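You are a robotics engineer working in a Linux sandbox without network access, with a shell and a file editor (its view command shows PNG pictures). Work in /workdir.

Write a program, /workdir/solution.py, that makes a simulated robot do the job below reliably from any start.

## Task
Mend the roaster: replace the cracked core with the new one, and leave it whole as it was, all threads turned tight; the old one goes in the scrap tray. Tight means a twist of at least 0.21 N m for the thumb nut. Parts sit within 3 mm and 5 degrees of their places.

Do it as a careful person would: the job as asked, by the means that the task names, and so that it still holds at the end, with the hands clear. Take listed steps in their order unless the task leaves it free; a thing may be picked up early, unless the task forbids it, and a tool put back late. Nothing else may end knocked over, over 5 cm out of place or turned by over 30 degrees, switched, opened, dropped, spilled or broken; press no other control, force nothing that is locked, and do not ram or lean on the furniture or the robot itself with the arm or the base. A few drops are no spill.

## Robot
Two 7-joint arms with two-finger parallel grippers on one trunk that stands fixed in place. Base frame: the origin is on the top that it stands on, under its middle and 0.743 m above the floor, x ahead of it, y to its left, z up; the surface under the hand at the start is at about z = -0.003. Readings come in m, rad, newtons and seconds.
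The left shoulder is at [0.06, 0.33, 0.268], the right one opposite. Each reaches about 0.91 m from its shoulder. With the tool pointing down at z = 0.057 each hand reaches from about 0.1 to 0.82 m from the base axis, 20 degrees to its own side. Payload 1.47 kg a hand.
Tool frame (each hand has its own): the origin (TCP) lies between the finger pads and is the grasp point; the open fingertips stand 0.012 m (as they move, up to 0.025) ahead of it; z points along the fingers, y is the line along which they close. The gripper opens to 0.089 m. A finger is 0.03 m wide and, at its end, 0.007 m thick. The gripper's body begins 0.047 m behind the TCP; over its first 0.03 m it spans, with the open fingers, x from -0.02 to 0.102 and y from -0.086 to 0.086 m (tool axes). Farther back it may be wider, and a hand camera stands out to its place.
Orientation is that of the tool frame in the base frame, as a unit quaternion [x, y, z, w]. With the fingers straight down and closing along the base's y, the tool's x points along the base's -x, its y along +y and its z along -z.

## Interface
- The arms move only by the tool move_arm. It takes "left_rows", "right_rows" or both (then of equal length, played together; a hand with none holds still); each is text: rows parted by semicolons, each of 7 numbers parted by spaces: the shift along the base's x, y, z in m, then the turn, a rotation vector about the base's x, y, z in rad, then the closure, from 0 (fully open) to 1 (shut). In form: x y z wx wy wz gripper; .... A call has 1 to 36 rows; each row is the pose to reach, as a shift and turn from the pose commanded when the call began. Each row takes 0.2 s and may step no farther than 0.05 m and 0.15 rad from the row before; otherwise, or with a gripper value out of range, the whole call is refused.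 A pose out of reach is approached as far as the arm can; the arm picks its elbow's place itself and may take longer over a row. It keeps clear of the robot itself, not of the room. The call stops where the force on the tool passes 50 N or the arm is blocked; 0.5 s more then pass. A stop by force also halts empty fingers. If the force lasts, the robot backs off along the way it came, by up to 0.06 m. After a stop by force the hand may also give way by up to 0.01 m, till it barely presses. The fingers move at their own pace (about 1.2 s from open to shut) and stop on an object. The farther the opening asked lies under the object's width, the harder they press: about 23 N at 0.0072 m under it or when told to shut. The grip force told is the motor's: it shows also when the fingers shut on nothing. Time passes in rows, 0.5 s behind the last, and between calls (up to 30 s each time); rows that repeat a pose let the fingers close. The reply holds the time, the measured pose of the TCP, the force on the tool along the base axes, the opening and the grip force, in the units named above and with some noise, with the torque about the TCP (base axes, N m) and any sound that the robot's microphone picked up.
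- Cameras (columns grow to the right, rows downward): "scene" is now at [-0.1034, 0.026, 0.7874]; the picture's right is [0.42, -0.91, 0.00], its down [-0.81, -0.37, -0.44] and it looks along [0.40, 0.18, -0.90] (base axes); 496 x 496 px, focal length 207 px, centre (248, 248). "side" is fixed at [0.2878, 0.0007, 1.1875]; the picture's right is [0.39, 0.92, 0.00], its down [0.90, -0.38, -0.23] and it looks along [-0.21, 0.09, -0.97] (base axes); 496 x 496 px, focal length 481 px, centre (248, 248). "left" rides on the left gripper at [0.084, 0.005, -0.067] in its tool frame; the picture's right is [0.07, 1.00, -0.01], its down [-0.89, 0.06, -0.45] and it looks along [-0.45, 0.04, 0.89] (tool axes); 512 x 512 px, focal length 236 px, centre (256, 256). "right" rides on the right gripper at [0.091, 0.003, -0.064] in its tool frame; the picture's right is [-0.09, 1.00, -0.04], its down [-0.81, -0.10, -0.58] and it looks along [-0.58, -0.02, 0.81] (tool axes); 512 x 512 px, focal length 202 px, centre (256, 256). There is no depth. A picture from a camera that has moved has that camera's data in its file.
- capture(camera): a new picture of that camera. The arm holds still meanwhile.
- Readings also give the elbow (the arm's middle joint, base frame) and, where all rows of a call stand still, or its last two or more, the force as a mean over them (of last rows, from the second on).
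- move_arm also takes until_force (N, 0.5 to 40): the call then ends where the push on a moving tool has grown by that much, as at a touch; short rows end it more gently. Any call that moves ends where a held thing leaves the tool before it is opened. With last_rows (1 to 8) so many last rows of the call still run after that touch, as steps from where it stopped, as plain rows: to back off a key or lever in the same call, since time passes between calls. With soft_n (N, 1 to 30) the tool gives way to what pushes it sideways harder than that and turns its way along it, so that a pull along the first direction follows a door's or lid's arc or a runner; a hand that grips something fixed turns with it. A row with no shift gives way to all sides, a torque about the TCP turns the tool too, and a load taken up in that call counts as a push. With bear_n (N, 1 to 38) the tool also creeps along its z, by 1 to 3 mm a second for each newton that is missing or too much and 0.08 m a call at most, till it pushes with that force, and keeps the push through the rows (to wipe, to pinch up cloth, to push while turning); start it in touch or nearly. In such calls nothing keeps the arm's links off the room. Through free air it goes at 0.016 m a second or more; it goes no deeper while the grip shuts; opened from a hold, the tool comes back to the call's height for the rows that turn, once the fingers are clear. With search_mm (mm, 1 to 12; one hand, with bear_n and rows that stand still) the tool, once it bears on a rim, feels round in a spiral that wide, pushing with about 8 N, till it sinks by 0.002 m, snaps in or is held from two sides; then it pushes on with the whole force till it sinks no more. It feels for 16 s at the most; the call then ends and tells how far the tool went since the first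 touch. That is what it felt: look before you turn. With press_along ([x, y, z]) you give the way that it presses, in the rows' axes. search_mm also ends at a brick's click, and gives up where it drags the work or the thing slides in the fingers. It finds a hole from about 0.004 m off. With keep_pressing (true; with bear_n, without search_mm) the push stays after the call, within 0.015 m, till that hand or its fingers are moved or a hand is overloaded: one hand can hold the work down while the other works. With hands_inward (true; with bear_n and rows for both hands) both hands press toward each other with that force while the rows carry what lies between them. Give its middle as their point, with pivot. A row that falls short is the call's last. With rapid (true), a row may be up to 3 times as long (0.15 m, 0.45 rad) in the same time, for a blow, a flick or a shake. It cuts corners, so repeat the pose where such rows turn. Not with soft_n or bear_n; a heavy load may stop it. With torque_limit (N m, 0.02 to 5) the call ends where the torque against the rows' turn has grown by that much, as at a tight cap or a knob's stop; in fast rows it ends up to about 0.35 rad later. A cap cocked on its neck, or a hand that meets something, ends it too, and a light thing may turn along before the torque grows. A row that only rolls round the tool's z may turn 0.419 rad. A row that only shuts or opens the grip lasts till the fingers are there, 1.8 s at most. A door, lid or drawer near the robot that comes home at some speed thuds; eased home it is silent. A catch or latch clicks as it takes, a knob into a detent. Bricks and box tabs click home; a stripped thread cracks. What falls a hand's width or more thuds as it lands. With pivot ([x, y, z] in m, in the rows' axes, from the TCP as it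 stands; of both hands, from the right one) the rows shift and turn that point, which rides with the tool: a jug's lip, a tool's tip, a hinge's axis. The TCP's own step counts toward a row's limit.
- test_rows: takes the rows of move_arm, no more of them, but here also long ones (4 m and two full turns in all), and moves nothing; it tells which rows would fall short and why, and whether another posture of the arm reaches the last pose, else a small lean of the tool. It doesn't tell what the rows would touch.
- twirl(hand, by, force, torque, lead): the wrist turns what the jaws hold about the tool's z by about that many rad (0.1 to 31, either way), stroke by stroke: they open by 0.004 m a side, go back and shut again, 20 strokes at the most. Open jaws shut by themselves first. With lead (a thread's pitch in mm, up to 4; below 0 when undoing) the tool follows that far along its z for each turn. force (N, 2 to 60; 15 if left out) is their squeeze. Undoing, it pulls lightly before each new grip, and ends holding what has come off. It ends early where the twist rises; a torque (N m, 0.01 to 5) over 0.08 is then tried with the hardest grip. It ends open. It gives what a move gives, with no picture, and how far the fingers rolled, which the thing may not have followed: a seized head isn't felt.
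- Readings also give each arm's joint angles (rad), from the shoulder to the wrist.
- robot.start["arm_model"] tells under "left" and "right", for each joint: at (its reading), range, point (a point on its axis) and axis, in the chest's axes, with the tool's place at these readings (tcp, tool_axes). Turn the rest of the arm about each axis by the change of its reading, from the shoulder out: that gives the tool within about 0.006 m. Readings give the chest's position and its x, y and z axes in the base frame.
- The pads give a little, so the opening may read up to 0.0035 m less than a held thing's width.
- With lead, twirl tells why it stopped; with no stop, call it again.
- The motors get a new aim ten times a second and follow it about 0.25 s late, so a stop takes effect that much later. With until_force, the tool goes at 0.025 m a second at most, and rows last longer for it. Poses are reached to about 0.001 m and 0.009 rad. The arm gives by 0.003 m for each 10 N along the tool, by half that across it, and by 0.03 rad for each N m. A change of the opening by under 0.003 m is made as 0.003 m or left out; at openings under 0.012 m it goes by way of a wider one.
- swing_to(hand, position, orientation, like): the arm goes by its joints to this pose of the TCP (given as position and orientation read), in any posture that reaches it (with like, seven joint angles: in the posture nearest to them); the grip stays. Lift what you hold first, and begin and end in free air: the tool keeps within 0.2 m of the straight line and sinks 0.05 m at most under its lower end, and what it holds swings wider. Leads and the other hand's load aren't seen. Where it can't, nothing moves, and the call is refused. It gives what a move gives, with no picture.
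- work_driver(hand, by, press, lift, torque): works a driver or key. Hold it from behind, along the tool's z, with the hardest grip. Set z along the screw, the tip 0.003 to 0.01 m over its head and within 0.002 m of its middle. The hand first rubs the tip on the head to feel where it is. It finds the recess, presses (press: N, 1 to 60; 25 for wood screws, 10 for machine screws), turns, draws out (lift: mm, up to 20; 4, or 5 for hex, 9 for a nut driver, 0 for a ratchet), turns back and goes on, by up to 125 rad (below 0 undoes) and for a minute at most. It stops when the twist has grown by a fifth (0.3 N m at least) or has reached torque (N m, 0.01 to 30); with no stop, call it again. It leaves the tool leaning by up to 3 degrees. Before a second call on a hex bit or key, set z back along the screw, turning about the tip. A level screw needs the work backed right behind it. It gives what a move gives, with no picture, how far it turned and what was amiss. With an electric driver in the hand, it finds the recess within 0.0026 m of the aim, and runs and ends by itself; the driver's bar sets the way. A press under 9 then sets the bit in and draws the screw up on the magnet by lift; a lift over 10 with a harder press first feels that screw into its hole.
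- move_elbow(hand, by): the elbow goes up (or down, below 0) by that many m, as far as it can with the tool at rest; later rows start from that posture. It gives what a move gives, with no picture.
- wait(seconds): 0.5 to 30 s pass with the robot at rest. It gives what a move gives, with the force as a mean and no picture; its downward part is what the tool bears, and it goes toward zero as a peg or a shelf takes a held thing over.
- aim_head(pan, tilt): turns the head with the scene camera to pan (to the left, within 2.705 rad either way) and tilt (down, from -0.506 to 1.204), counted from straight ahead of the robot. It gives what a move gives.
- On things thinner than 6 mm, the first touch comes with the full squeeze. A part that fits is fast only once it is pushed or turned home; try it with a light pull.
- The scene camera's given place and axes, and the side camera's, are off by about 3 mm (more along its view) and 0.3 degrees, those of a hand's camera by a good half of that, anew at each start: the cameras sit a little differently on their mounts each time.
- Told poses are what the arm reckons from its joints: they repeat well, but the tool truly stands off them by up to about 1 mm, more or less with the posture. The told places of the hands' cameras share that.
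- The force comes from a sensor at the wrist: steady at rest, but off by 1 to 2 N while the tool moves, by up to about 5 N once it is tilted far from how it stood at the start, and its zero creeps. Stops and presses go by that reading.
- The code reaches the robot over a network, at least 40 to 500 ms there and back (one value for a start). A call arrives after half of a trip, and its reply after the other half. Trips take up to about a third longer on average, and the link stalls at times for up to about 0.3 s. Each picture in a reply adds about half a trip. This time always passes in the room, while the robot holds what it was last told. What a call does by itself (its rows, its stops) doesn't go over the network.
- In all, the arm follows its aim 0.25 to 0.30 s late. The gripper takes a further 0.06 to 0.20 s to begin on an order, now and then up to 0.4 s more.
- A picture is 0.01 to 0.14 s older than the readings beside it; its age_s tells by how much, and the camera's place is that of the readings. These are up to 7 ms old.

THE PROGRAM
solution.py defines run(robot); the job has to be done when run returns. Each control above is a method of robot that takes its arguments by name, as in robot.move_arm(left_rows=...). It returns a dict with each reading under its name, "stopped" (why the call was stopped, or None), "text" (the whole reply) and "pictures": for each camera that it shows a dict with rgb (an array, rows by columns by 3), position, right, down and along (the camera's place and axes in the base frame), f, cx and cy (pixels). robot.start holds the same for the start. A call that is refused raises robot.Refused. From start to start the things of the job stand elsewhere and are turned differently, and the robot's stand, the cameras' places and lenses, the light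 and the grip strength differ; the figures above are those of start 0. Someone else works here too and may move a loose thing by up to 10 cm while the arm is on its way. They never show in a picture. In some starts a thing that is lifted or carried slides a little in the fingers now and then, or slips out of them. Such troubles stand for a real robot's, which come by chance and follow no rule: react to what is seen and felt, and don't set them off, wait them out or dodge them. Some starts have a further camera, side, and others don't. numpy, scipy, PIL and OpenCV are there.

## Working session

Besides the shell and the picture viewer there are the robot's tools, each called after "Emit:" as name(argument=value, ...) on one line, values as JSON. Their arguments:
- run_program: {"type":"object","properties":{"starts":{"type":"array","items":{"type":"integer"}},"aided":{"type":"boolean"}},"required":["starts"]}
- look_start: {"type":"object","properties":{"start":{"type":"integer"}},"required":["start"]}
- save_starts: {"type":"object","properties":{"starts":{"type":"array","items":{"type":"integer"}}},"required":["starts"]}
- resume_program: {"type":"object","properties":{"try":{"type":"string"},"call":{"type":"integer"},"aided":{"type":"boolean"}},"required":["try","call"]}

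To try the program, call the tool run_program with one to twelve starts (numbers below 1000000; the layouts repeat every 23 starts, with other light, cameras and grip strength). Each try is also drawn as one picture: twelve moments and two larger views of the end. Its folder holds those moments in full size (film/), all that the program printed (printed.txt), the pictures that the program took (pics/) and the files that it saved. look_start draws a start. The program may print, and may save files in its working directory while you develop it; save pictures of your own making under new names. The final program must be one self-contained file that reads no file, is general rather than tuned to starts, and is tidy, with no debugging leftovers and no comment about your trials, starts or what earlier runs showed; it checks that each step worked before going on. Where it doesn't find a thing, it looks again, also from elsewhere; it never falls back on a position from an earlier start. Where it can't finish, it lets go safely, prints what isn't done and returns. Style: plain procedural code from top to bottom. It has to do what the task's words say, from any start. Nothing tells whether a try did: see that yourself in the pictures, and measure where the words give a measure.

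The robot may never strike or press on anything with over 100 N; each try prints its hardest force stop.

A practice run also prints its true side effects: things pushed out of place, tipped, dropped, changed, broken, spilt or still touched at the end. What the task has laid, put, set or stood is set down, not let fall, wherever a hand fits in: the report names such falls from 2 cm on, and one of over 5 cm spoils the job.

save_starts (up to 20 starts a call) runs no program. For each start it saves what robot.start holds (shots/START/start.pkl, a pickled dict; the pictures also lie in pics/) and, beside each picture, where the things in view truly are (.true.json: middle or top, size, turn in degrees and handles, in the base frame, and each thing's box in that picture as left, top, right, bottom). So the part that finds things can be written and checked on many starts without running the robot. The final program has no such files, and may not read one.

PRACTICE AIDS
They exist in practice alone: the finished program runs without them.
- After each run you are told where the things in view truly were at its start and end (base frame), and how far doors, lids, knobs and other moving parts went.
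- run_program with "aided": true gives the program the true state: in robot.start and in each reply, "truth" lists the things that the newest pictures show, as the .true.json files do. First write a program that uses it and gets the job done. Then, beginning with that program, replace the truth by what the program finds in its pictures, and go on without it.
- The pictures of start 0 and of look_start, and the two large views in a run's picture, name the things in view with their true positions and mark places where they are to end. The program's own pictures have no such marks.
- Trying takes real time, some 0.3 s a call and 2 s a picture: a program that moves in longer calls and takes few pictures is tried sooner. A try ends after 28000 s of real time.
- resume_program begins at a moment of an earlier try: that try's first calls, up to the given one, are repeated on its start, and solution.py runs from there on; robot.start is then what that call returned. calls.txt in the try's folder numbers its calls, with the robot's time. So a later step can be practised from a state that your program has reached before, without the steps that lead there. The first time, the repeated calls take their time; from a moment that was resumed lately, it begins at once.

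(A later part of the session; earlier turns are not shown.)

```bash
cd /workdir && cat src/35_parts.py src/50_looking.py
```

```text
# ------------------------------------------------------------ part models

# Each kind of part is described at the nominal size, from the middle of its foot:
#   solids  blocks that it fills
#   edges   points, with their directions, on the edges that show in a picture
#   walls   upright round walls (radius, foot, top), whose outline shows as well
#   cues    pairs of points, with the way in which the first one's tone differs
#   balls   balls round it, for when it is carried
#   grip    how far from its axis and above its foot the fingertips go
#   width, opening   how wide it is there, and how wide the fingers come
#   entry, play      how far above its seat it begins to fit closely, and how closely
#   berth   the room that it wants round its axis on the table
#   bore    the radius of the hole that one can see through
BRIGHTER, REDDER, YELLOWER = (2.0, 0.0, 0.0), (0.0, 3.0, 0.0), (0.0, 0.0, -2.5)
ROD_X = 0.0728


def ring(radius, z, x=0.0, count=None):
    angles = np.linspace(0, 2 * np.pi, count or int(np.clip(radius * 2200, 14, 56)), endpoint=False)
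    cos, sin, zero = np.cos(angles), np.sin(angles), np.zeros_like(angles)
    return np.c_[x + radius * cos, radius * sin, zero + z, -sin, cos, zero]


def line(first, second, count):
    return np.c_[np.linspace(first, second, count), np.tile(np.subtract(second, first), (count, 1))]


def cue(first, second, tone):
    return np.c_[ring(*first, count=10)[:, :3], ring(*second, count=10)[:, :3], np.tile(tone, (10, 1))]


FINGER_EDGES = np.vstack([line([-0.011, 0.04435, 0.01036], [0.011, 0.04435, 0.01036], 10),
                          line([-0.01437, 0.04435, -0.018], [-0.01437, 0.04435, 0.006], 10),
                          line([0.016, 0.0468, 0.0092], [0.016, 0.0499, 0.0092], 8),
                          line([0.016, 0.05113, -0.005], [0.016, 0.05113, 0.006], 8)])
KINDS = {
    "base": dict(
        solids=[block([0, 0], 0.03, 0.0815, foot=0)],
        edges=[ring(0.0816, 0.03), ring(0.0515, 0.033), ring(0.021, 0.04)], walls=[],
        cues=[cue((0.098, 0.0), (0.072, 0.03), YELLOWER)]),
    "rod": dict(
        solids=[block([0, 0], 0.18, 0.003, foot=0)],
        edges=[ring(0.00205, 0.181, count=24)], walls=[(0.0027, 0.05, 0.175)], cues=[]),
    "core": dict(
        solids=[block([0, 0], 0.123, 0.029, foot=0)],
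        edges=[ring(0.0291, 0.123), ring(0.0228, 0.1226), ring(0.0292, 0.001)],
        walls=[(0.0294, 0.005, 0.118)],
        cues=[cue((0.026, 0.123), (0.016, 0.123), BRIGHTER)],
        balls=[[0, 0, z, 0.035] for z in (0.02, 0.06, 0.1)],
        grip=(0.0, 0.094), width=0.058, opening=FULL_GAP, entry=0.01, play=0.0014, berth=0.1),
    "jacket": dict(
        solids=[block([0, 0], 0.129, 0.0578, foot=0), block([0, 0], 0.161, 0.0283, foot=0)],
        edges=[ring(0.0284, 0.161), ring(0.0238, 0.1605), ring(0.058, 0.1285), ring(0.0594, 0.001)],
        walls=[(0.059, 0.005, 0.122)],
        cues=[cue((0.051, 0.13), (0.026, 0.161), REDDER)],
        balls=[[*point[:3], 0.028] for point in ring(0.04, 0.02, count=6)] + [[0, 0, 0.09, 0.068]],
        grip=(0.0, 0.135), width=0.0566, opening=FULL_GAP, entry=0.012, play=0.002, berth=0.13),
    "yoke": dict(
        solids=[block([0, 0], 0.0108, 0, 0.175, 0.0254, foot=0), block([0, 0], 0.0108, 0.0432, foot=0)],
        edges=[ring(0.0432, 0.0108)[np.r_[4:25, 32:53]], ring(0.032, 0.0108, count=24)]
        + [line([way * 0.046, y, 0.0108], [way * 0.084, y, 0.0108], 10)
           for way in (1, -1) for y in (0.0127, -0.0127)]
        + [line([x, -0.01, 0.0108], [x, 0.01, 0.0108], 8) for x in (0.0875, -0.0875)],
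        walls=[],
        cues=[cue((0.053, 0.0108), (0.0375, 0.0108), BRIGHTER)],
        balls=[[0, 0, 0.005, 0.044], [0.07, 0, 0.005, 0.022], [-0.07, 0, 0.005, 0.022]],
        grip=(0.061, 0.0015), width=0.0254, opening=0.044, entry=0.0212, play=0.0016, berth=0.11,
        bore=0.032),
    "nut": dict(
        solids=[block([0, 0], 0.0158, 0.0076, foot=0), block([0, 0], 0.0158, 0.0125, foot=0.0047)],
        edges=[ring(0.0125, 0.0158, count=36), ring(0.003, 0.0158, count=20)], walls=[],
        cues=[cue((0.008, 0.0158), (0.0, 0.0158), BRIGHTER), cue((0.008, 0.0158), (0.022, 0.0158), YELLOWER)],
        balls=[[0, 0, 0.008, 0.015]],
        grip=(0.0, 0.003), width=0.026, opening=0.038, entry=0.0104, play=0.001, berth=0.05),
    "lid": dict(
        solids=[block([0, 0], 0.01, 0.0309, foot=0), block([0, 0], 0.0325, 0.011, foot=0)],
        edges=[ring(0.0309, 0.01), ring(0.0109, 0.0325), ring(0.008, 0.036)], walls=[],
        cues=[cue((0.023, 0.012), (0.004, 0.036), BRIGHTER)],
        balls=[[0, 0, 0.015, 0.032]],
        grip=(0.0, 0.0222), width=0.022, opening=0.044, entry=0.0073, play=0.0012, berth=0.06),
}
# A round part that has fallen over shows other edges and walls, and it has:
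#   rests   the ways it can lie: its tilt, and the height of the middle of its foot
#   rescue  where it is taken: how far from its foot, how wide it is there, and how deep
FALLEN = {
    "core": dict(
        edges=[ring(radius, z) for radius in (0.0291, 0.0228) for z in (0.0, 0.123)],
        walls=[(0.0294, 0.003, 0.058), (0.0294, 0.065, 0.12)],
        rests=[(np.pi / 2, 0.0294)], rescue=(0.098, 0.058, 0.012)),
    "jacket": dict(
        edges=KINDS["jacket"]["edges"],
        walls=[(0.059, 0.005, 0.06), (0.059, 0.067, 0.122), (0.0284, 0.135, 0.158)],
        rests=[(np.pi / 2, 0.059)], rescue=(0.149, 0.0566, 0.008)),
    "nut": dict(
        edges=[ring(0.0125, 0.0158), ring(0.0125, 0.0047), ring(0.0076, 0.0047), ring(0.0076, 0.0, count=24),
               ring(0.0036, 0.0), ring(0.003, 0.0158)],
        walls=[(0.0127, 0.006, 0.015)],
        rests=[(np.pi / 2, 0.0128), (np.pi, 0.0158)], rescue=(0.015, 0.026, 0.005)),
    "lid": dict(
        edges=[ring(0.0309, 0.0), ring(0.0309, 0.01)], walls=[],
        rests=[(2.27, 0.03), (np.pi, 0.036)], rescue=(0.005, 0.0618, 0.01)),
}
# The parts from the bottom up, each with its kind, its seat on the base and the part that locates it.
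PARTS = {"base": ("base", [0, 0, 0], "base"),
         "first rod": ("rod", [ROD_X, 0, 0], "base"),
         "second rod": ("rod", [-ROD_X, 0, 0], "base"),
         "cracked core": ("core", [0, 0, 0.03], "base"),
         "new core": ("core", [0, 0, 0.03], "base"),
         "jacket": ("jacket", [0, 0, 0.03], "base"),
         "yoke": ("yoke", [0, 0, 0.1598], "base"),
         "first nut": ("nut", [ROD_X, 0, 0.1706], "first rod"),
         "second nut": ("nut", [-ROD_X, 0, 0.1706], "second rod"),
         "lid": ("lid", [0, 0, 0.1837], "jacket")}


def kind_of(name):
    return KINDS[PARTS[name][0]]


def fallen_kind_of(name):
    return {"rests": [(0.0, 0.005)], **kind_of(name), **FALLEN.get(PARTS[name][0], {})}


def parts_that_are(where):
    return [name for name in PARTS if name in THINGS and THINGS[name]["where"] == where]


def pose_of(name, view=None):
    """Where a part's foot is, and its axes: now, or when a picture was taken."""
    thing = THINGS[name]
    if thing["where"] not in ARMS:
        return thing["place"], thing["axes"]
    arm = (ARMS if view is None else view["arms"])[thing["where"]]
    return arm["position"] + arm["tool"] @ thing["place"], arm["tool"] @ thing["axes"]


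def on_part(name, points):
    """Points of a part's model in the base frame."""
    place, axes = pose_of(name)
    return place + STATE["scale"] * np.asarray(points) @ axes.T


def middle_of(name):
    return on_part(name, UP * kind_of(name)["solids"][0][-1] / 2)


def tilt_of(name):
    return np.arccos(np.clip(pose_of(name)[1][2, 2], -1, 1))


def hull_of(name, margin=0.0):
    """Points all round a part's model."""
    return np.vstack([ring(half_width + radius + margin, height, end, 12)[:, :3]
                      for *_, half_length, half_width, radius, foot, top in kind_of(name)["solids"]
                      for height in (foot, top) for end in (half_length, -half_length)])


def seat_of(name):
    support = PARTS[name][2]
    return on_part(support, np.subtract(PARTS[name][1], PARTS[support][1]))


def height_of(name):
    """How far a part is above its seat."""
    return pose_of(name)[0][2] - seat_of(name)[2]


def set_pose(name, place, axes, where=None):
    """Note a part's pose, and where it is: seated, loose, or in one of the hands."""
    where, scale = where or THINGS[name]["where"], STATE["scale"]
    if axes[2, 2] > 0.995:
        yaw = bearing(axes[:, 0])
        blocks = [block(place, place[2] + top, radius, 2 * half_length, 2 * half_width, yaw)
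                  for *_, half_length, half_width, radius, _, top
                  in scale * np.array(kind_of(name)["solids"])]
    else:
        hull = place + scale * hull_of(name) @ axes.T
        middle, size, turn = cv2.minAreaRect(hull[:, :2].astype(np.float32))
        blocks = [block(middle, hull[:, 2].max(), 0.0, *size, np.radians(turn))]
    if where in ARMS:
        tool = ARMS[where]["tool"]
        place, axes = (place - ARMS[where]["position"]) @ tool, tool.T @ axes
    THINGS[name] = {"where": where, "place": place, "axes": axes, "blocks": blocks}


def lose(name):
    """Note that a part is no longer where it was."""
    STATE["last seen"][name] = pose_of(name)[0]
    del THINGS[name]


# ----------------------------------------------------------- looking about

YAWS = np.linspace(-np.pi, np.pi, 16, endpoint=False)


def view_plan(target, height, span):
    """A plan that passes an empty hand's camera over a place."""
    columns = np.vstack([np.c_[centres[0], radii + 0.03][:UPPER_ARM]
                         for centres, radii in map(arm_balls, ARMS)])
    ways, costs = [], []
    for tool in map(pointing_down, YAWS):
        for back in (-0.5 * span, 0.3 * span):
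            middle = at_height(target, height) + back * tool[:, 0]
            ways.append([(middle + way * span / 2 * tool[:, 1], tool) for way in (1, -1)])
            eye = middle + tool @ ARMS["left"]["eye"]
            sight = (target - eye) / np.linalg.norm(target - eye)
            costs.append(0.03 * meets_balls(eye, sight, columns))
    costs = costs + STATE["dice"].uniform(0, 0.004, len(ways))
    plans = [best_plan(hand, ways, outfit_of(hand), costs=costs + len(parts_that_are(hand)), tries=200)
             for hand in ARMS]
    return max(filter(None, plans), key=lambda plan: plan["score"], default=None)


def look_over(target, height, span=0.1):
    """Two pictures side by side from over a place; none where no hand gets there."""
    for extra in (0.0, 0.05, 0.1):
        plan = view_plan(target, height + extra, span)
        if plan and travel(plan):
            first = look(plan["hand"])
            move(plan["hand"], *plan["way"][1])
            return [first, look(plan["hand"])]
    return []


def seek(what, spotted, wanted):
    """Look at the most wanted places of the table in turn, until pictures show the thing."""
    wanted = np.float32(wanted * STATE["top"] * np.where(STATE["clutter"] > 0, 1.0, 0.03))
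    for _ in range(10):
        cell = cv2.GaussianBlur(wanted, (0, 0), 12).argmax()
        target = grid_at(STATE["table"]).reshape(-1, 3)[cell]
        views = look_over(target, 0.27)
        if views and spotted(views):
            return
        wanted *= 1 - 0.9 * np.exp(-(apart(GRID.T, target).T / 0.2) ** 4)
    raise Setback(f"the {what} is nowhere to be seen")


def nearness(place):
    return np.exp(-apart(GRID.T, place).T / 0.1)


def on_map(cells, places):
    """A map's values at some places."""
    return sample(cells, (places[:, 1::-1] - GRID[0, 0, ::-1]) / CELL)


def vacant(name, places):
    """Those of some places on the table where no other part is known to stand."""
    others = [b for other in set(THINGS) - {name} for b in THINGS[other]["blocks"]]
    return places[(on_map(STATE["top"], places) > 0) & (block_distances(places, others).min(1) > 0.008)]


def take_stock(views):
    """Map what pictures show; True once the tray and the new core are both known."""
    for view in views:
        if "tray" not in STATE:
            spot_tray(view)
        if "new core" not in THINGS:
            places = vacant("new core", grid_at(STATE["table"])[STATE["top"]][::2])
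            find(["new core"], [view], places)
        add_to_map(view)
    return "tray" in STATE and "new core" in THINGS


def measure_roaster():
    """Take the roaster's size and the table's height from two pictures side by side."""
    whole = parts_that_are("seated")
    for height in (0.27, 0.3, 0.33):
        views = look_over(on_part("base", UP * 0.17), height)
        if views and (fit(whole, views, level_spread(whole, 0.004, 0.02, 0.003, 0.01), least=0.6) >= 0.6
                      or find(whole, views[1:], places_round(pose_of("base")[0], 0.13, 0.004))):
            if fit(whole, views, level_spread(whole, 0.001, 0.01, 0.003, 0.015), least=0.65) >= 0.65:
                STATE["table"] = SHAPES["table"][0][-1] = pose_of("base")[0][2]
                return views
    raise Setback("the roaster cannot be made out from near by")


def survey(robot):
    """Find the table, the roaster, the new core and the tray."""
    for hand in ARMS:
        as_view(hand, robot.start["pictures"][hand])
    views = [as_view("scene", robot.start["pictures"]["scene"])]
    outside = [name for name in PARTS if "core" not in name]
    for pan in (0.0, 0.9, -0.9, 2.2, -2.2):
        call("aim_head", pan=pan, tilt=1.2)
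        views.append(look("scene"))
        if find(outside, views[-2:], places_round(UP * STATE["table"], 0.7, 0.008), growth=0.04):
            break
    else:
        raise Setback("the roaster is nowhere to be seen")
    set_out_room(*fit_table(views))
    take_stock(views)
    if not take_stock(measure_roaster() + [look("scene")]):
        near = np.exp(-(apart(GRID.T, 0.1 * STATE["back"]).T / 0.6) ** 2)
        seek("new core" if "tray" in STATE else "scrap tray", take_stock, (1.05 - STATE["seen"]) * near)
    return True


def recheck_roaster(views):
    """Correct the roaster's pose; True where it has stayed put."""
    seated, before = parts_that_are("seated"), pose_of("base")[0]
    if fit(seated, views, level_spread(seated, 0.0015, 0.012, 0.001), least=0.55) >= 0.55:
        return True
    places = places_round(before, 0.13, 0.004)
    if not find(seated, views[-1:], places):
        seek("roaster", lambda others: find(seated, others, places), nearness(before))
    return False


def recheck_part(name, views):
    """Correct the pose of a part that stands somewhere; True where it has stayed put."""
    if THINGS[name]["where"] == "seated":
        if not recheck_roaster(views):
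            return False
        spread = level_spread([name], 0.0007, 0.01)
    else:
        spread = level_spread([name], 0.003, 0.04, 0.001)
    before, axes = pose_of(name)
    if tilt_of(name) > 0.02:
        spread = free_spread(name, 0.002, 0.04)
    if fit([name], views, spread, axes, middle_of(name), least=0.58) < 0.58:
        places = places_round(at_height(before, STATE["table"]), 0.15, 0.003)
        lose(name)
        find([name], views[-1:], vacant(name, places))
        return False
    return apart(before, pose_of(name)[0]) < 0.012


def recheck_neighbours(spot, view):
    """Follow up the loose parts round a spot; True where none is seen to have been moved."""
    for name in parts_that_are("loose"):
        before = pose_of(name)[0]
        if (apart(before, spot) < 0.25 and shown(name, [view]) > 0.5
                and fit([name], [view], level_spread([name], 0.002), least=2.0) < 0.45
                and find([name], [view], vacant(name, places_round(before, 0.12, 0.003)))
                and apart(before, pose_of(name)[0]) > 0.015):
            return False
    return True


def recheck_hold(name, view):
    """Correct how a part sits in the fingers; False where the picture does not tell."""
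    arm, turn = ARMS[view["camera"]], 0.0 if is_round([name]) else 0.008
    tool, pads = arm["tool"], arm["position"] + 0.018 * arm["tool"][:, 2]
    pitch = 0.004 if PARTS[name][0] in ("nut", "lid") else 0.03
    place, axes = pose_of(name)
    best = fit([name], [view], [0.0004, 0.0003, 0.002, 0.004, pitch, turn, 0], tool, pads)
    if best > 0.66:
        return True
    best, kept = best + 0.05, THINGS[name]
    for swing in about(np.outer([0.0, 0.2, -0.2, 0.4, -0.4, 0.6, -0.6], tool[:, 1])):
        set_pose(name, pads + swing @ (place - pads), swing @ axes)
        for reach in (1.0, 0.3):
            spread = reach * np.array([0.003, 0.0005, 0.005, 0.01, 0.09, turn, 0])
            share = fit([name], [view], spread, tool, pads, least=0.0)
        if share > max(best, 0.55):
            best, kept = share, THINGS[name]
    THINGS[name] = kept
    return best > 0.55


def resting_places(name, views):
    """The places under a hand, on the table or on other things, where a part may have landed."""
    middle = at_height(np.mean([view["tcp"] for view in views], axis=0), STATE["table"])
    places = places_round(middle, 0.25, 0.003)
    flats = [flat_tones(view, STATE["table"] + 0.4 * kind_of(name)["width"]) for view in views]
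    plain = np.any([np.linalg.norm((flat - table_tone(flat)) * [0.3, 2.0, 1.0], axis=2) < 0.2
                    for flat in flats], axis=0)
    places = places[on_map(~plain & (STATE["clutter"] > -0.02) & inside(SHAPES["table"], -0.3), places) > 0]
    blocks = np.array([b for other in THINGS if "rod" not in other for b in THINGS[other]["blocks"]])
    under = block_distances(places - UP * 0.4, blocks) < 0
    places[:, 2] = np.where(under, blocks[:, -1], STATE["table"]).max(1)
    places[block_distances(places, SHAPES["tray"])[:, 0] < 0, 2] += TRAY_FLOOR
    for other in THINGS:
        if PARTS[other][0] == PARTS[name][0]:
            places = places[apart(places.T, middle_of(other)) > 0.8 * kind_of(name)["width"]]
    over_seat = seat_of(name) + np.outer(np.linspace(0, kind_of(name)["entry"] + 0.005, 6), UP)
    unseen = np.all([hidden(view, places + UP * 0.012) for view in views], axis=0)
    return np.vstack([over_seat, places[~unseen]])


def brass_among(views, places):
    """The one of some places where a nut's worth of brass shows most, if any does."""
    patch, yellows = places_round(UP * 0.01, 0.009, 0.003), []
    for view in views:
        _, red, blue = sample(view["tones"], project(view, places[:, None] + patch), np.nan).T
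        yellow = table_tone(flat_tones(view, STATE["table"]))[2] - blue
        yellow = (np.minimum(yellow, 0.7) * (red < -0.75 * blue)).mean(0)
        yellows.append(np.where(hidden(view, places + UP * 0.012), np.nan, yellow))
    scores = np.nan_to_num(np.fmin.reduce(yellows)) * np.where(np.isnan(yellows).any(0), 0.7, 1.0)
    return places[scores.argmax()] if scores.max() > 0.2 else None


def make_out(name, views, places, least):
    """Look for a part, upright or not, at any of some places."""
    if find([name], views, places, least=least):
        least = fit([name], views, level_spread([name], 0.001, 0.02, 0.003), least=0.0) - 0.05
    if least < 0.78:
        find_fallen(name, views, places, least)
    return name in THINGS


def spot_part(name, views):
    """Look for a lost part, and then from near by for the way it lies."""
    places = resting_places(name, views)
    if "nut" not in name:
        make_out(name, views, places, 0.55)
    elif (place := brass_among(views, places)) is not None:
        set_pose(name, place, np.eye(3), "loose")
    if name not in THINGS:
        return False
    middle, top = middle_of(name), max(b[-1] for b in THINGS[name]["blocks"])
    views = look_over(middle, top + 0.07, 0.06) or views
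    del THINGS[name]
    if not make_out(name, views, places[np.argsort(apart(places.T, middle))[:100]], 0.6):
        return False
    (place, axes), seat, where = pose_of(name), seat_of(name), "loose"
    if tilt_of(name) < 0.12:
        axes = about(UP * bearing(axes[:, 0]))
        if apart(place, seat) < 0.006 and place[2] < seat[2] + kind_of(name)["entry"] + 0.005:
            where = "seated"
    elif is_round([name]):
        tilt = np.pi if tilt_of(name) > 2.9 else tilt_of(name)
        axes = about(UP * bearing(-axes[:, 2])) @ about([0.0, -tilt, 0.0])
    set_pose(name, place, axes, where)
    return True
```

```bash
cd /workdir && cat src/70_nuts.py src/80_job.py src/36_fitting.py
```

```text
# -------------------------------------------------------------- thumb nuts

LEAD = 0.001 / (2 * np.pi)  # m for each rad
THREAD_START = 0.0069       # how far above its seat a nut takes to the thread
FREE_RUN = 37.0             # rad that it runs from there without reaching the yoke
EASING = 2 * FACET          # rad back from snug that let the yoke lie level
TWISTS = {"snug": (0.17, 0.17), "tight": (0.25, 0.33)}  # N m: the least that counts, and the aim


def turn_rows(name, plan, angle, shift):
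    """Rows that carry the hand round a nut's axis."""
    arm, upright = ARMS[plan["hand"]], plan["hold"][1][2, 2] < -0.999
    count = int(abs(angle) / (0.41 if upright else 0.14)) + 1
    spoke = (arm["position"] - pose_of(name)[0]) * (not upright)
    return [[*(about(UP * angle * share) @ spoke - spoke + shift * share),
             0.0, 0.0, angle * share, arm["closure"]] for share in np.arange(1, count + 1) / count]


def turn_nut(name, plan, angle, press=0.0, **options):
    """Turn a gripped nut along its thread; gives how far the hand went, and whether it was stopped."""
    hand = plan["hand"]
    before, rolled = bearing(ARMS[hand]["tool"][:, 0]), ARMS[hand]["joints"][6]
    reply = play(hand, turn_rows(name, plan, angle, UP * (LEAD * angle - press)), **options)
    rolled = SIDE[hand] * (ARMS[hand]["joints"][6] - rolled)
    turned = rolled + wrapped(bearing(ARMS[hand]["tool"][:, 0]) - before - rolled)
    place, axes = pose_of(name)
    set_pose(name, place + UP * LEAD * turned, about(UP * turned) @ axes)
    return turned, bool(reply["stopped"])


def keep_posture(plan):
    """Bring the elbow back where it has wandered from its planned place, with the tool at rest."""
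    hand = plan["hand"]
    arm = ARMS[hand]
    planned = solve_joints(hand, plan["sweep"][0], arm["aim"], arm["aimed tool"], 8)[0][0]
    elbows = chain(hand, [planned, arm["joints"]])[1][:, 4]
    if np.linalg.norm(elbows[0] - elbows[1]) > 0.025:
        change = planned - arm["joints"]
        nearer = arm["joints"] + change * min(1.0, 0.15 / np.abs(change).max())
        swing_along(hand, solve_joints(hand, nearer, arm["aim"], arm["aimed tool"], 4)[0])


def grip_anew(name, plan, turned):
    """Open, go back by what has been turned since the stroke's beginning, and shut again."""
    hand = plan["hand"]

    def miss():
        return hand_pose(plan["hold"], pose_of(name)[0], plan["axes"])[0] - ARMS[hand]["aim"]

    move(hand, gap=ARMS[hand]["gap"] + 0.009)
    play(hand, turn_rows(name, plan, -turned, miss() - turn_rows(name, plan, -turned, 0.0)[-1][:3]))
    keep_posture(plan)
    set_pose(name, pose_of(name)[0], plan["axes"])
    fit([name], [look(hand)], level_spread([name], 0.0004, rise=0.001), least=0.7)
    if np.linalg.norm(miss()) > 0.0006:
        move(hand, ARMS[hand]["aim"] + miss())
    close_on(name, hand)


def comes_away(hand):
    """Whether a gripped nut follows a light pull."""
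    height = ARMS[hand]["position"][2]
    pull = height + 0.0025 - ARMS[hand]["aim"][2]
    rise(hand, pull, rest=2)
    if ARMS[hand]["force"][2] > -2.0 and ARMS[hand]["position"][2] > height + 0.0012:
        return True
    rise(hand, -0.0025)
    return False


def unscrew(name, plan):
    """Turn a gripped nut until it is off its thread."""
    hand = plan["hand"]
    for _ in range(int(90 / plan["stroke"])):
        turned, _ = turn_nut(name, plan, plan["stroke"])
        place, axes = pose_of(name)
        start = ARMS[hand]["position"]
        if height_of(name) > THREAD_START - 0.0015 and comes_away(hand):
            set_pose(name, place + ARMS[hand]["position"] - start, axes)
            return
        grip_anew(name, plan, turned)
    raise Setback(f"the {name} does not come off")


def run_down(name, plan):
    """Run a nut from the start of its thread to just above the yoke."""
    set_pose(name, *pose_of(name), "seated")
    total, run, stops = 0.0, FREE_RUN * STATE["scale"], 0
    for _ in range(int(-70 / plan["stroke"])):
        angle = max(plan["stroke"], min(total - run, -2 * FACET))
        turned, stopped = turn_nut(name, plan, angle, 0.0007 * (total < 7), torque_limit=0.2)
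        total, stops = total - turned, (stops + 1) * stopped
        if (total > run - 1.0 or stops > 2) and height_of(name) < 0.003:
            return
        grip_anew(name, plan, turned)
    raise Setback(f"the {name} does not run down its thread")


def twist_on(name, hand):
    """The twist with which the fingers tighten a nut, about its own axis."""
    arm = ARMS[hand]
    lever = arm["position"] - pose_of(name)[0]
    return (arm["moment"] - arm["idle moment"] + np.cross(lever, arm["force"] - arm["idle force"]))[2]


def nip_up(name, plan, least, aim):
    """Turn a nut on in small steps, feeling the twist; gives the turn and whether the twist is enough."""
    turned, twists = 0.0, np.zeros(0)
    while turned > max(plan["stroke"], -1.1):
        turned += turn_nut(name, plan, -0.05)[0]
        twists = np.r_[twists, twist_on(name, plan["hand"])]
        if np.sum(twists >= aim) > 1 or len(twists) > 5 and twists.max() < 0.12:
            break
    return turned, np.sum(twists >= least) > 1


def tighten(name, goal):
    """Turn a nut that is on its thread tight; or till it bears on the yoke, and a little back."""
    plan = plans_at(name, "seated", -1)[0]
    hand, enough = plan["hand"], False
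    if not reach_for(name, plan):
        return False
    close_on(name, hand)
    stiff = name in STATE["tight"]
    for _ in range(6 + int(-40 / plan["stroke"])):
        if stiff:
            (turned, enough), stiff = nip_up(name, plan, *TWISTS[goal]), False
        else:
            turned, stiff = turn_nut(name, plan, plan["stroke"], torque_limit=0.16)
            stiff = stiff or height_of(name) < -0.0005
        if enough:
            break
        grip_anew(name, plan, turned)
    if enough and goal == "snug":
        grip_anew(name, {**plan, "axes": about(-UP * EASING) @ plan["axes"]}, turned + EASING)
        turn_nut(name, plan, EASING)
    set_pose(name, *pose_of(name), hand)
    let_go(name, "seated")
    if not (sits_right(name, [look(hand)]) and enough):
        raise Setback(f"the {name} does not come {goal} on the yoke")
    if goal == "tight":
        STATE["tight"].add(name)
    return True


# ----------------------------------------------------------------- the job

# One nut alone would tip the yoke, so they are brought home by turns.
STEPS = [("first nut", "aside"), ("second nut", "aside"), ("lid", "aside"), ("yoke", "aside"),
         ("jacket", "aside"), ("cracked core", "tray"), ("new core", "seated"), ("jacket", "seated"),
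         ("yoke", "seated"), ("lid", "seated"), ("first nut", "seated"), ("second nut", "seated"),
         ("second nut", "snug"), ("first nut", "tight"), ("second nut", "tight"), ("first nut", "tight")]
WORDS = {"aside": "take the {} off", "tray": "put the {} in the scrap tray",
         "seated": "fit the {}", "snug": "run the {} home", "tight": "tighten the {}"}


def begin(robot):
    """Take in what the robot tells about itself."""
    for store in (STATE, ARMS, THINGS, SHAPES):
        store.clear()
    STATE.update({"robot": robot, "table": -0.005, "scale": 1.02, "dice": np.random.default_rng(0),
                  "clutter": np.ones(GRID.shape[:2], np.float32), "last seen": {}, "tight": set()})
    for hand in SIDE:
        model = robot.start["arm_model"][hand]
        ARMS[hand] = {"shoulder": np.add(robot.start["chest position"], model["point"][0]),
                      "range": np.transpose(model["range"]), "closure": 0.0, "errand": None,
                      "mount": np.zeros(3), "mounts": [], "dead ends": []}
    take_in(robot.start)
    for hand, arm in ARMS.items():
        note_aim(hand, arm["position"], arm["tool"])
        arm["eye"] = (robot.start["pictures"][hand]["position"] - arm["position"]) @ arm["tool"]


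def advance(name, goal):
    """Do the next thing that a part needs on the way to its goal; True once it is there."""
    if name not in THINGS:
        seek(name, lambda views: spot_part(name, views), nearness(STATE["last seen"][name]))
        return False
    where, place = THINGS[name]["where"], "seated" if goal in TWISTS else goal
    if where in ARMS:
        return deliver(name, place) and place == goal
    if where == "seated" and goal in TWISTS:
        return tighten(name, goal)
    pick(name, place)
    return False


def persist(attempt, *arguments):
    """Repeat an attempt until it tells of success, drawing back after each setback."""
    setbacks = 0
    for arm in ARMS.values():
        arm["dead ends"].clear()
    for _ in range(30):
        try:
            if attempt(*arguments):
                return True
        except Setback as setback:
            print(f"Setback: {setback}.")
            setbacks += 4 if "nowhere" in str(setback) else 1
            for hand, arm in ARMS.items():
                withdraw(hand)
                if arm["errand"] == "seated" and "route" not in str(setback):
                    arm["errand"] = "midway"
            if setbacks >= 8:
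                break
    return False


def do_step(number):
    name, goal = STEPS[number]
    if name == "cracked core":
        set_pose(name, seat_of(name), np.eye(3), "seated")
    return persist(advance, name, goal)


def inspect(faults):
    """Look the finished work over, and note the parts that are not in their places."""
    faults.clear()
    views = look_over(on_part("base", UP * 0.17), 0.28)
    if not views:
        raise Setback("no hand gets over the roaster")
    if not recheck_roaster(views):
        return False
    faults += [name for name in ("yoke", "lid", "first nut", "second nut")
               if name not in THINGS or not sits_right(name, views)]
    views = look_over(STATE["tray"], 0.28)
    if not any(map(spot_tray, views)):
        raise Setback("the scrap tray cannot be made out")
    if not find(["cracked core"], views, places_round(STATE["tray"], 0.06, 0.003)):
        faults.append("cracked core")
    return True


def stand_back(hand):
    """Set down what a hand still holds, and lift it well clear of the work."""
    for name in parts_that_are(hand):
        ARMS[hand]["errand"] = "aside"
        persist(advance, name, "aside")
    arm = ARMS[hand]
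    way = [(arm["position"] + UP * height, arm["tool"]) for height in (0.0, 0.07)]
    if still_clear({"hand": hand, "way": way, "outfit": outfit_of(hand), "skip": (), "room": 0.01}):
        move(hand, *way[1])
    return True


def work(first_step=0):
    """Go through the steps; gives what is left undone."""
    for number in range(first_step, len(STEPS)):
        if not do_step(number):
            return [WORDS[goal].format(name) for name, goal in STEPS[number:]]
    faults = []
    if not persist(inspect, faults):
        return ["look the work over"]
    return [f"put the {name} in its place" for name in faults
            if not (name == "lid" and persist(advance, name, "seated"))]


def run(robot):
    begin(robot)
    undone = work() if persist(survey, robot) else ["all of it, since its things were not found"]
    for hand in ARMS:
        persist(stand_back, hand)
    print("Not done: " + "; ".join(undone) + "." if undone else "Done: the roaster is mended.")


# ----------------------------------------------------------- finding parts

def hidden(view, points):
    """Which points lie behind a part, behind the robot or outside the picture."""
    toward = view["position"] - points
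    length = np.linalg.norm(toward, axis=1, keepdims=True)
    toward /= length
    steps = np.cumsum(np.geomspace(0.002, 0.012, 45))[:, None, None]
    trail = points + steps * toward
    ahead = (trail - view["position"]) @ view["axes"][:, 2] > 0.02
    blocked = np.zeros(ahead.shape, bool)
    for name in THINGS:
        place, axes = pose_of(name, view)
        local = (trail - place) @ axes / STATE["scale"]
        solid = block_distances(local, kind_of(name)["solids"]).min(2) < -0.0007
        blocked |= solid & (apart(local.T, UP).T > kind_of(name).get("bore", -1) + 0.0007)
    if view["camera"] in ARMS:
        local = (trail - view["tcp"]) @ view["tool"]
        blocked |= block_distances(local, view["fingers"]).min(2) < 0.0005
    outside = (np.abs(project(view, points) - view["centre"]) > view["centre"] - 3).any(1)
    return (blocked & ahead).any(0) | outside | meets_balls(view["position"], -toward, view["balls"], length)


def outline(name, view):
    """The points, with directions, where a part should show an edge in a picture."""
    place, axes = pose_of(name)
    eye = (view["position"] - place) @ axes / STATE["scale"]
    kind = fallen_kind_of(name) if tilt_of(name) > 0.8 else kind_of(name)
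    rows = list(kind["edges"])
    for radius, foot, top in kind["walls"]:
        if apart(eye, UP) > 1.15 * radius:
            for way in (1, -1):
                limb = radius * heading(bearing(eye) + way * np.arccos(radius / apart(eye, UP)))
                rows.append(line(limb + UP * foot, limb + UP * top, 10))
    rows = np.vstack(rows)
    rows = np.c_[on_part(name, rows[:, :3]), rows[:, 3:] @ axes.T]
    return rows[~hidden(view, rows[:, :3])]


def nearest_edges(view, pixels, normals, window):
    """How far along its normal each pixel has an edge, and whether it has one at all."""
    offsets = np.arange(-window - 0.5, window + 0.6, 0.5)
    across = pixels[:, None] + offsets[:, None] * normals[:, None]
    strength, crosswise = (
        np.linalg.norm(sample(view["smooth"], across + step) - sample(view["smooth"], across - step), axis=2)
        for step in (0.6 * normals[:, None], 0.6 * normals[:, None, ::-1] * [1, -1]))
    before, here, after = strength[:, :-2], strength[:, 1:-1], strength[:, 2:]
    peaks = (here >= before) & (here > after) & (here > 2 * crosswise[:, 1:-1]) & (here > view["grain"])
    merit = peaks * np.sqrt(here) / (1 + (offsets[1:-1] / window) ** 2)
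    best = np.arange(len(pixels)), merit.argmax(1)
    bend = np.minimum(before - 2 * here + after, -1e-6)
    return (offsets[1:-1] + np.clip(0.25 * (before - after) / bend, -0.25, 0.25))[best], peaks[best]


def edge_support(view, points, further):
    """For each set of points, how much edge runs from them toward their further points."""
    pixels = project(view, points)
    x, y = np.moveaxis(project(view, further) - pixels, -1, 0)
    field = sample(view["field"], pixels)
    return ((field[..., 0] * (y * y - x * x) - field[..., 1] * 2 * x * y) / (x * x + y * y + 1e-12)).sum(-1)


def settle(outlines, spread, frame, pivot):
    """The motion that lays outlines on the edges in their pictures.

    The spread tells how far they may be off: three shifts and three turns in
    the frame's axes, and their growth. Gives the share of the outlines that
    has an edge, the seven changes, and a function that moves points by them.
    """
    normals = [project(view, rows[:, :3] + 1e-3 * rows[:, 3:]) - project(view, rows[:, :3])
               for view, rows in outlines]
    normals = [n[:, ::-1] * [1, -1] / np.linalg.norm(n, axis=1, keepdims=True) for n in normals]
    units = np.diag(spread)[np.flatnonzero(spread)]

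    def carried(guess, points):
        change = guess @ units
        turn = np.swapaxes(about(change[..., 3:6] @ frame.T), -1, -2)
        growth = 1 + change[..., None, 6:]
        return pivot + change[..., None, :3] @ frame.T + (points - pivot) @ turn * growth

    def pixels(guess):
        return [project(view, carried(guess, rows[:, :3])) for view, rows in outlines]

    def edges(guess, window):
        found = [nearest_edges(view, spots, normal, window)
                 for (view, _), spots, normal in zip(outlines, pixels(guess), normals)]
        return map(np.concatenate, zip(*found))

    def refined(guess):
        here = np.vstack(pixels(guess))
        slopes = np.stack([((np.vstack(pixels(guess + step)) - here) * np.vstack(normals)).sum(1) / 0.01
                           for step in 0.01 * np.eye(len(units))], 1)
        for window in (5, 5, 4, 3, 3, 2, 2, 2):
            offsets, found = edges(guess, window)
            weighed = slopes.T * (0.4 * found / (1 + (3 * offsets / window) ** 2))
            guess = guess + np.linalg.solve(weighed @ slopes + np.eye(len(units)), weighed @ offsets - guess)
        offsets, found = edges(guess, 2)
        return np.mean(found * np.exp(-(offsets / 1.2) ** 2)), guess

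    guesses, support = STATE["dice"].normal(size=(3000, len(units))), 0.0
    for view, rows in outlines:
        some = rows[::len(rows) // 80 + 1]
        support = support + edge_support(view, carried(guesses, some[:, :3]),
                                         carried(guesses, some[:, :3] + 1e-3 * some[:, 3:]))
    starts = [np.zeros(len(units)), *guesses[np.argsort(-support)[:5]]]
    share, best = max(map(refined, starts), key=lambda result: result[0] - 0.003 * result[1] @ result[1])
    return share, best @ units, lambda point: carried(best, point[None])[0]


def fit(names, views, spread, frame=np.eye(3), pivot=None, least=0.5):
    """Correct the poses of parts, as one, by pictures.

    Gives the share of their outline that was seen; under the least share they
    are left as they were.
    """
    outlines = [(view, np.vstack([outline(name, view) for name in names])) for view in views]
    outlines = [(view, rows) for view, rows in outlines if len(rows) >= 15]
    if not outlines:
        return 0.0
    share, change, carried = settle(outlines, spread, frame, pose_of(names[0])[0] if pivot is None else pivot)
    if share >= least:
        for name in names:
            place, axes = pose_of(name)
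            set_pose(name, carried(place), about(frame @ change[3:6]) @ axes)
        STATE["scale"] *= 1 + change[6]
    return share


def calibrate(view):
    """Correct a hand camera's place by where it shows the wide open fingers."""
    arm = ARMS[view["camera"]]
    rows = np.vstack([FINGER_EDGES, FINGER_EDGES * [1, -1, 1, 1, -1, 1]])
    rows = np.c_[view["tcp"] + rows[:, :3] @ view["tool"].T, rows[:, 3:] @ view["tool"].T]
    share, change, _ = settle([(view, rows)], [0.0022] * 3 + [0] * 4, view["tool"], view["tcp"])
    if share > 0.68:
        arm["mounts"].append(arm["mount"] - change[:3])
        view["position"] += view["tool"] @ (np.median(arm["mounts"], axis=0) - arm["mount"])
        arm["mount"] = np.median(arm["mounts"], axis=0)


def is_round(names):
    return not {"base", "yoke"} & set(names)


def level_spread(names, shift, turn=0.04, rise=0.0, growth=0.0):
    return [shift, shift, rise, 0, 0, 0 if is_round(names) else turn, growth]


def free_spread(name, shift, turn):
    return [shift, shift, shift, turn, turn, 0 if is_round([name]) else turn, 0]


def shown(name, views):
    """The largest share of a part's edges that one of the pictures should show."""
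    return max(len(outline(name, view)) for view in views) / len(np.vstack(kind_of(name)["edges"]))


def move_model(names, place, axes):
    """Give the first part a new pose; the others go with it."""
    old_place, old_axes = pose_of(names[0])
    turn = axes @ old_axes.T
    for name in names:
        own_place, own_axes = pose_of(name)
        set_pose(name, place + turn @ (own_place - old_place), turn @ own_axes)


def likeness(names, views, places):
    """For each place, how much the pictures' tones look like the topmost parts standing there."""
    place, axes = pose_of(names[0])
    scores = []
    central = [name for name in names if apart(pose_of(name)[0], place) < 0.02]
    for name in central[central.index("jacket") if "jacket" in central else -1:]:
        for rows in kind_of(name)["cues"]:
            pairs = (on_part(name, rows[:, :6].reshape(-1, 3)) - place) @ axes
            seen = np.stack([sample(view["tones"], project(view, places[:, None] + pairs), np.nan)
                             for view in views])
            votes = np.tanh(((seen[:, :, ::2] - seen[:, :, 1::2]) * rows[:, 6:]).sum(3))
            scores.append(np.nansum(votes, (0, 2)) / np.maximum(np.isfinite(votes).sum((0, 2)), len(rows)))
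    return (np.mean(scores, 0) + np.min(scores, 0)) / 2


def best_turn(names, views):
    """The turn about their axis at which the parts' edges agree best with the pictures."""
    place, axes = pose_of(names[0])
    turns = about(np.outer(np.radians(np.arange(-90, 90, 1.5)), UP))
    support = 0.0
    for name in names:
        rows = np.vstack(kind_of(name)["edges"])
        ends = [place + (on_part(name, points) - place) @ turns.transpose(0, 2, 1)
                for points in (rows[:, :3], rows[:, :3] + 1e-3 * rows[:, 3:])]
        support = support + sum(edge_support(view, *ends) for view in views)
    return turns[np.argmax(support)] @ axes


def find(names, views, places, growth=0.0, least=0.6):
    """Look for parts that stand upright at any of some places; True where they are seen."""
    before = best = dict(THINGS), STATE["scale"]
    for name in set(names) - set(THINGS):
        set_pose(name, STATE["scale"] * np.array(PARTS[name][1]), np.eye(3), "seated" if names[1:] else "loose")
    supposed, scores = dict(THINGS), likeness(names, views, places)
    for _ in range(6):
        if scores.max() < 0.15:
            break
        place = places[scores.argmax()]
        scores[apart(places.T, place) < 0.015] = -1
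        move_model(names, place, about(UP * bearing(pose_of(names[0])[1][:, 0])))
        fit(names, views, level_spread(names, 0.004, turn=0, growth=growth), least=0.0)
        if not is_round(names):
            move_model(names, pose_of(names[0])[0], best_turn(names, views))
        share = fit(names, views, level_spread(names, 0.002, rise=0.001, growth=growth), least=0.0)
        if (share >= least and max(shown(name, views) for name in names) > 0.35
                and likeness(names, views, pose_of(names[0])[0][None]) > 0.15):
            least, best = share, (dict(THINGS), STATE["scale"])
        THINGS.update(supposed)
        STATE["scale"] = before[1]
    THINGS.clear()
    THINGS.update(best[0])
    STATE["scale"] = best[1]
    return best is not before


def fallen_support(name, views, places, axes):
    """For each place, how much the pictures' edges look like a round part lying there."""
    kind, scale, support = fallen_kind_of(name), STATE["scale"], 0.0
    for view in views:
        toward = view["position"] - places.mean(0)
        rows = np.vstack(kind["edges"])[::2]
        trail = rows[:, :3] + np.outer([0.003, 0.006], toward @ axes / np.linalg.norm(toward))[:, None]
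        rows = rows[block_distances(trail, kind["solids"]).min((0, 2)) > -0.0003]
        points = places[:, None] + scale * rows[:, :3] @ axes.T
        support = support + edge_support(view, points, points + 1e-3 * rows[:, 3:] @ axes.T)
        side = np.cross(axes[:, 2], view["position"] - places)[:, None]
        side /= np.linalg.norm(side, axis=2, keepdims=True)
        for radius, foot, top in kind["walls"]:
            for way in (1, -1):
                wall = way * radius * side + np.outer(np.linspace(foot, top, 8), axes[:, 2])
                points = places[:, None] + scale * wall
                support = support + edge_support(view, points, points + 1e-3 * axes[:, 2])
    return support


def find_fallen(name, views, places, least):
    """Look for a part that lies aslant, on its side or upside down, at any of some places."""
    kind, scale, best = fallen_kind_of(name), STATE["scale"], THINGS.pop(name, None)
    for tilt, height in kind["rests"]:
        yaws = np.radians(np.arange(0, 360 if tilt < np.pi else 1, 6))
        turns = about(np.outer(yaws, UP)) @ about([0.0, -tilt, 0.0])
        feet = scale * (UP * height - kind["solids"][0][-1] / 2 * turns[:, :, 2] * [1, 1, 0])
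        scores = np.array([fallen_support(name, views, places + foot, axes)
                           for foot, axes in zip(feet, turns)])
        for _ in range(8):
            turn, spot = np.unravel_index(scores.argmax(), scores.shape)
            alike = turns[:, :, 1] @ turns[turn, :, 1] > 0.9
            scores[np.ix_(alike, apart(places.T, places[spot]) < 0.4 * kind["width"])] = -np.inf
            set_pose(name, places[spot] + feet[turn], turns[turn], "loose")
            for shift in (0.002, 0.001):
                spread = free_spread(name, shift, 30 * shift)
                share = fit([name], views, spread, pose_of(name)[1], middle_of(name), least=0.0)
            if share >= least and shown(name, views) > 0.3:
                least, best = share, THINGS[name]
            del THINGS[name]
    if best:
        THINGS[name] = best


def places_round(centre, reach, step):
    """A level grid of places within some reach of a centre."""
    ticks = np.arange(-reach, reach + step / 2, step)
    offsets = np.stack(np.meshgrid(ticks, ticks, [0.0]), -1).reshape(-1, 3)
    return centre + offsets[np.linalg.norm(offsets, axis=1) <= reach]
```

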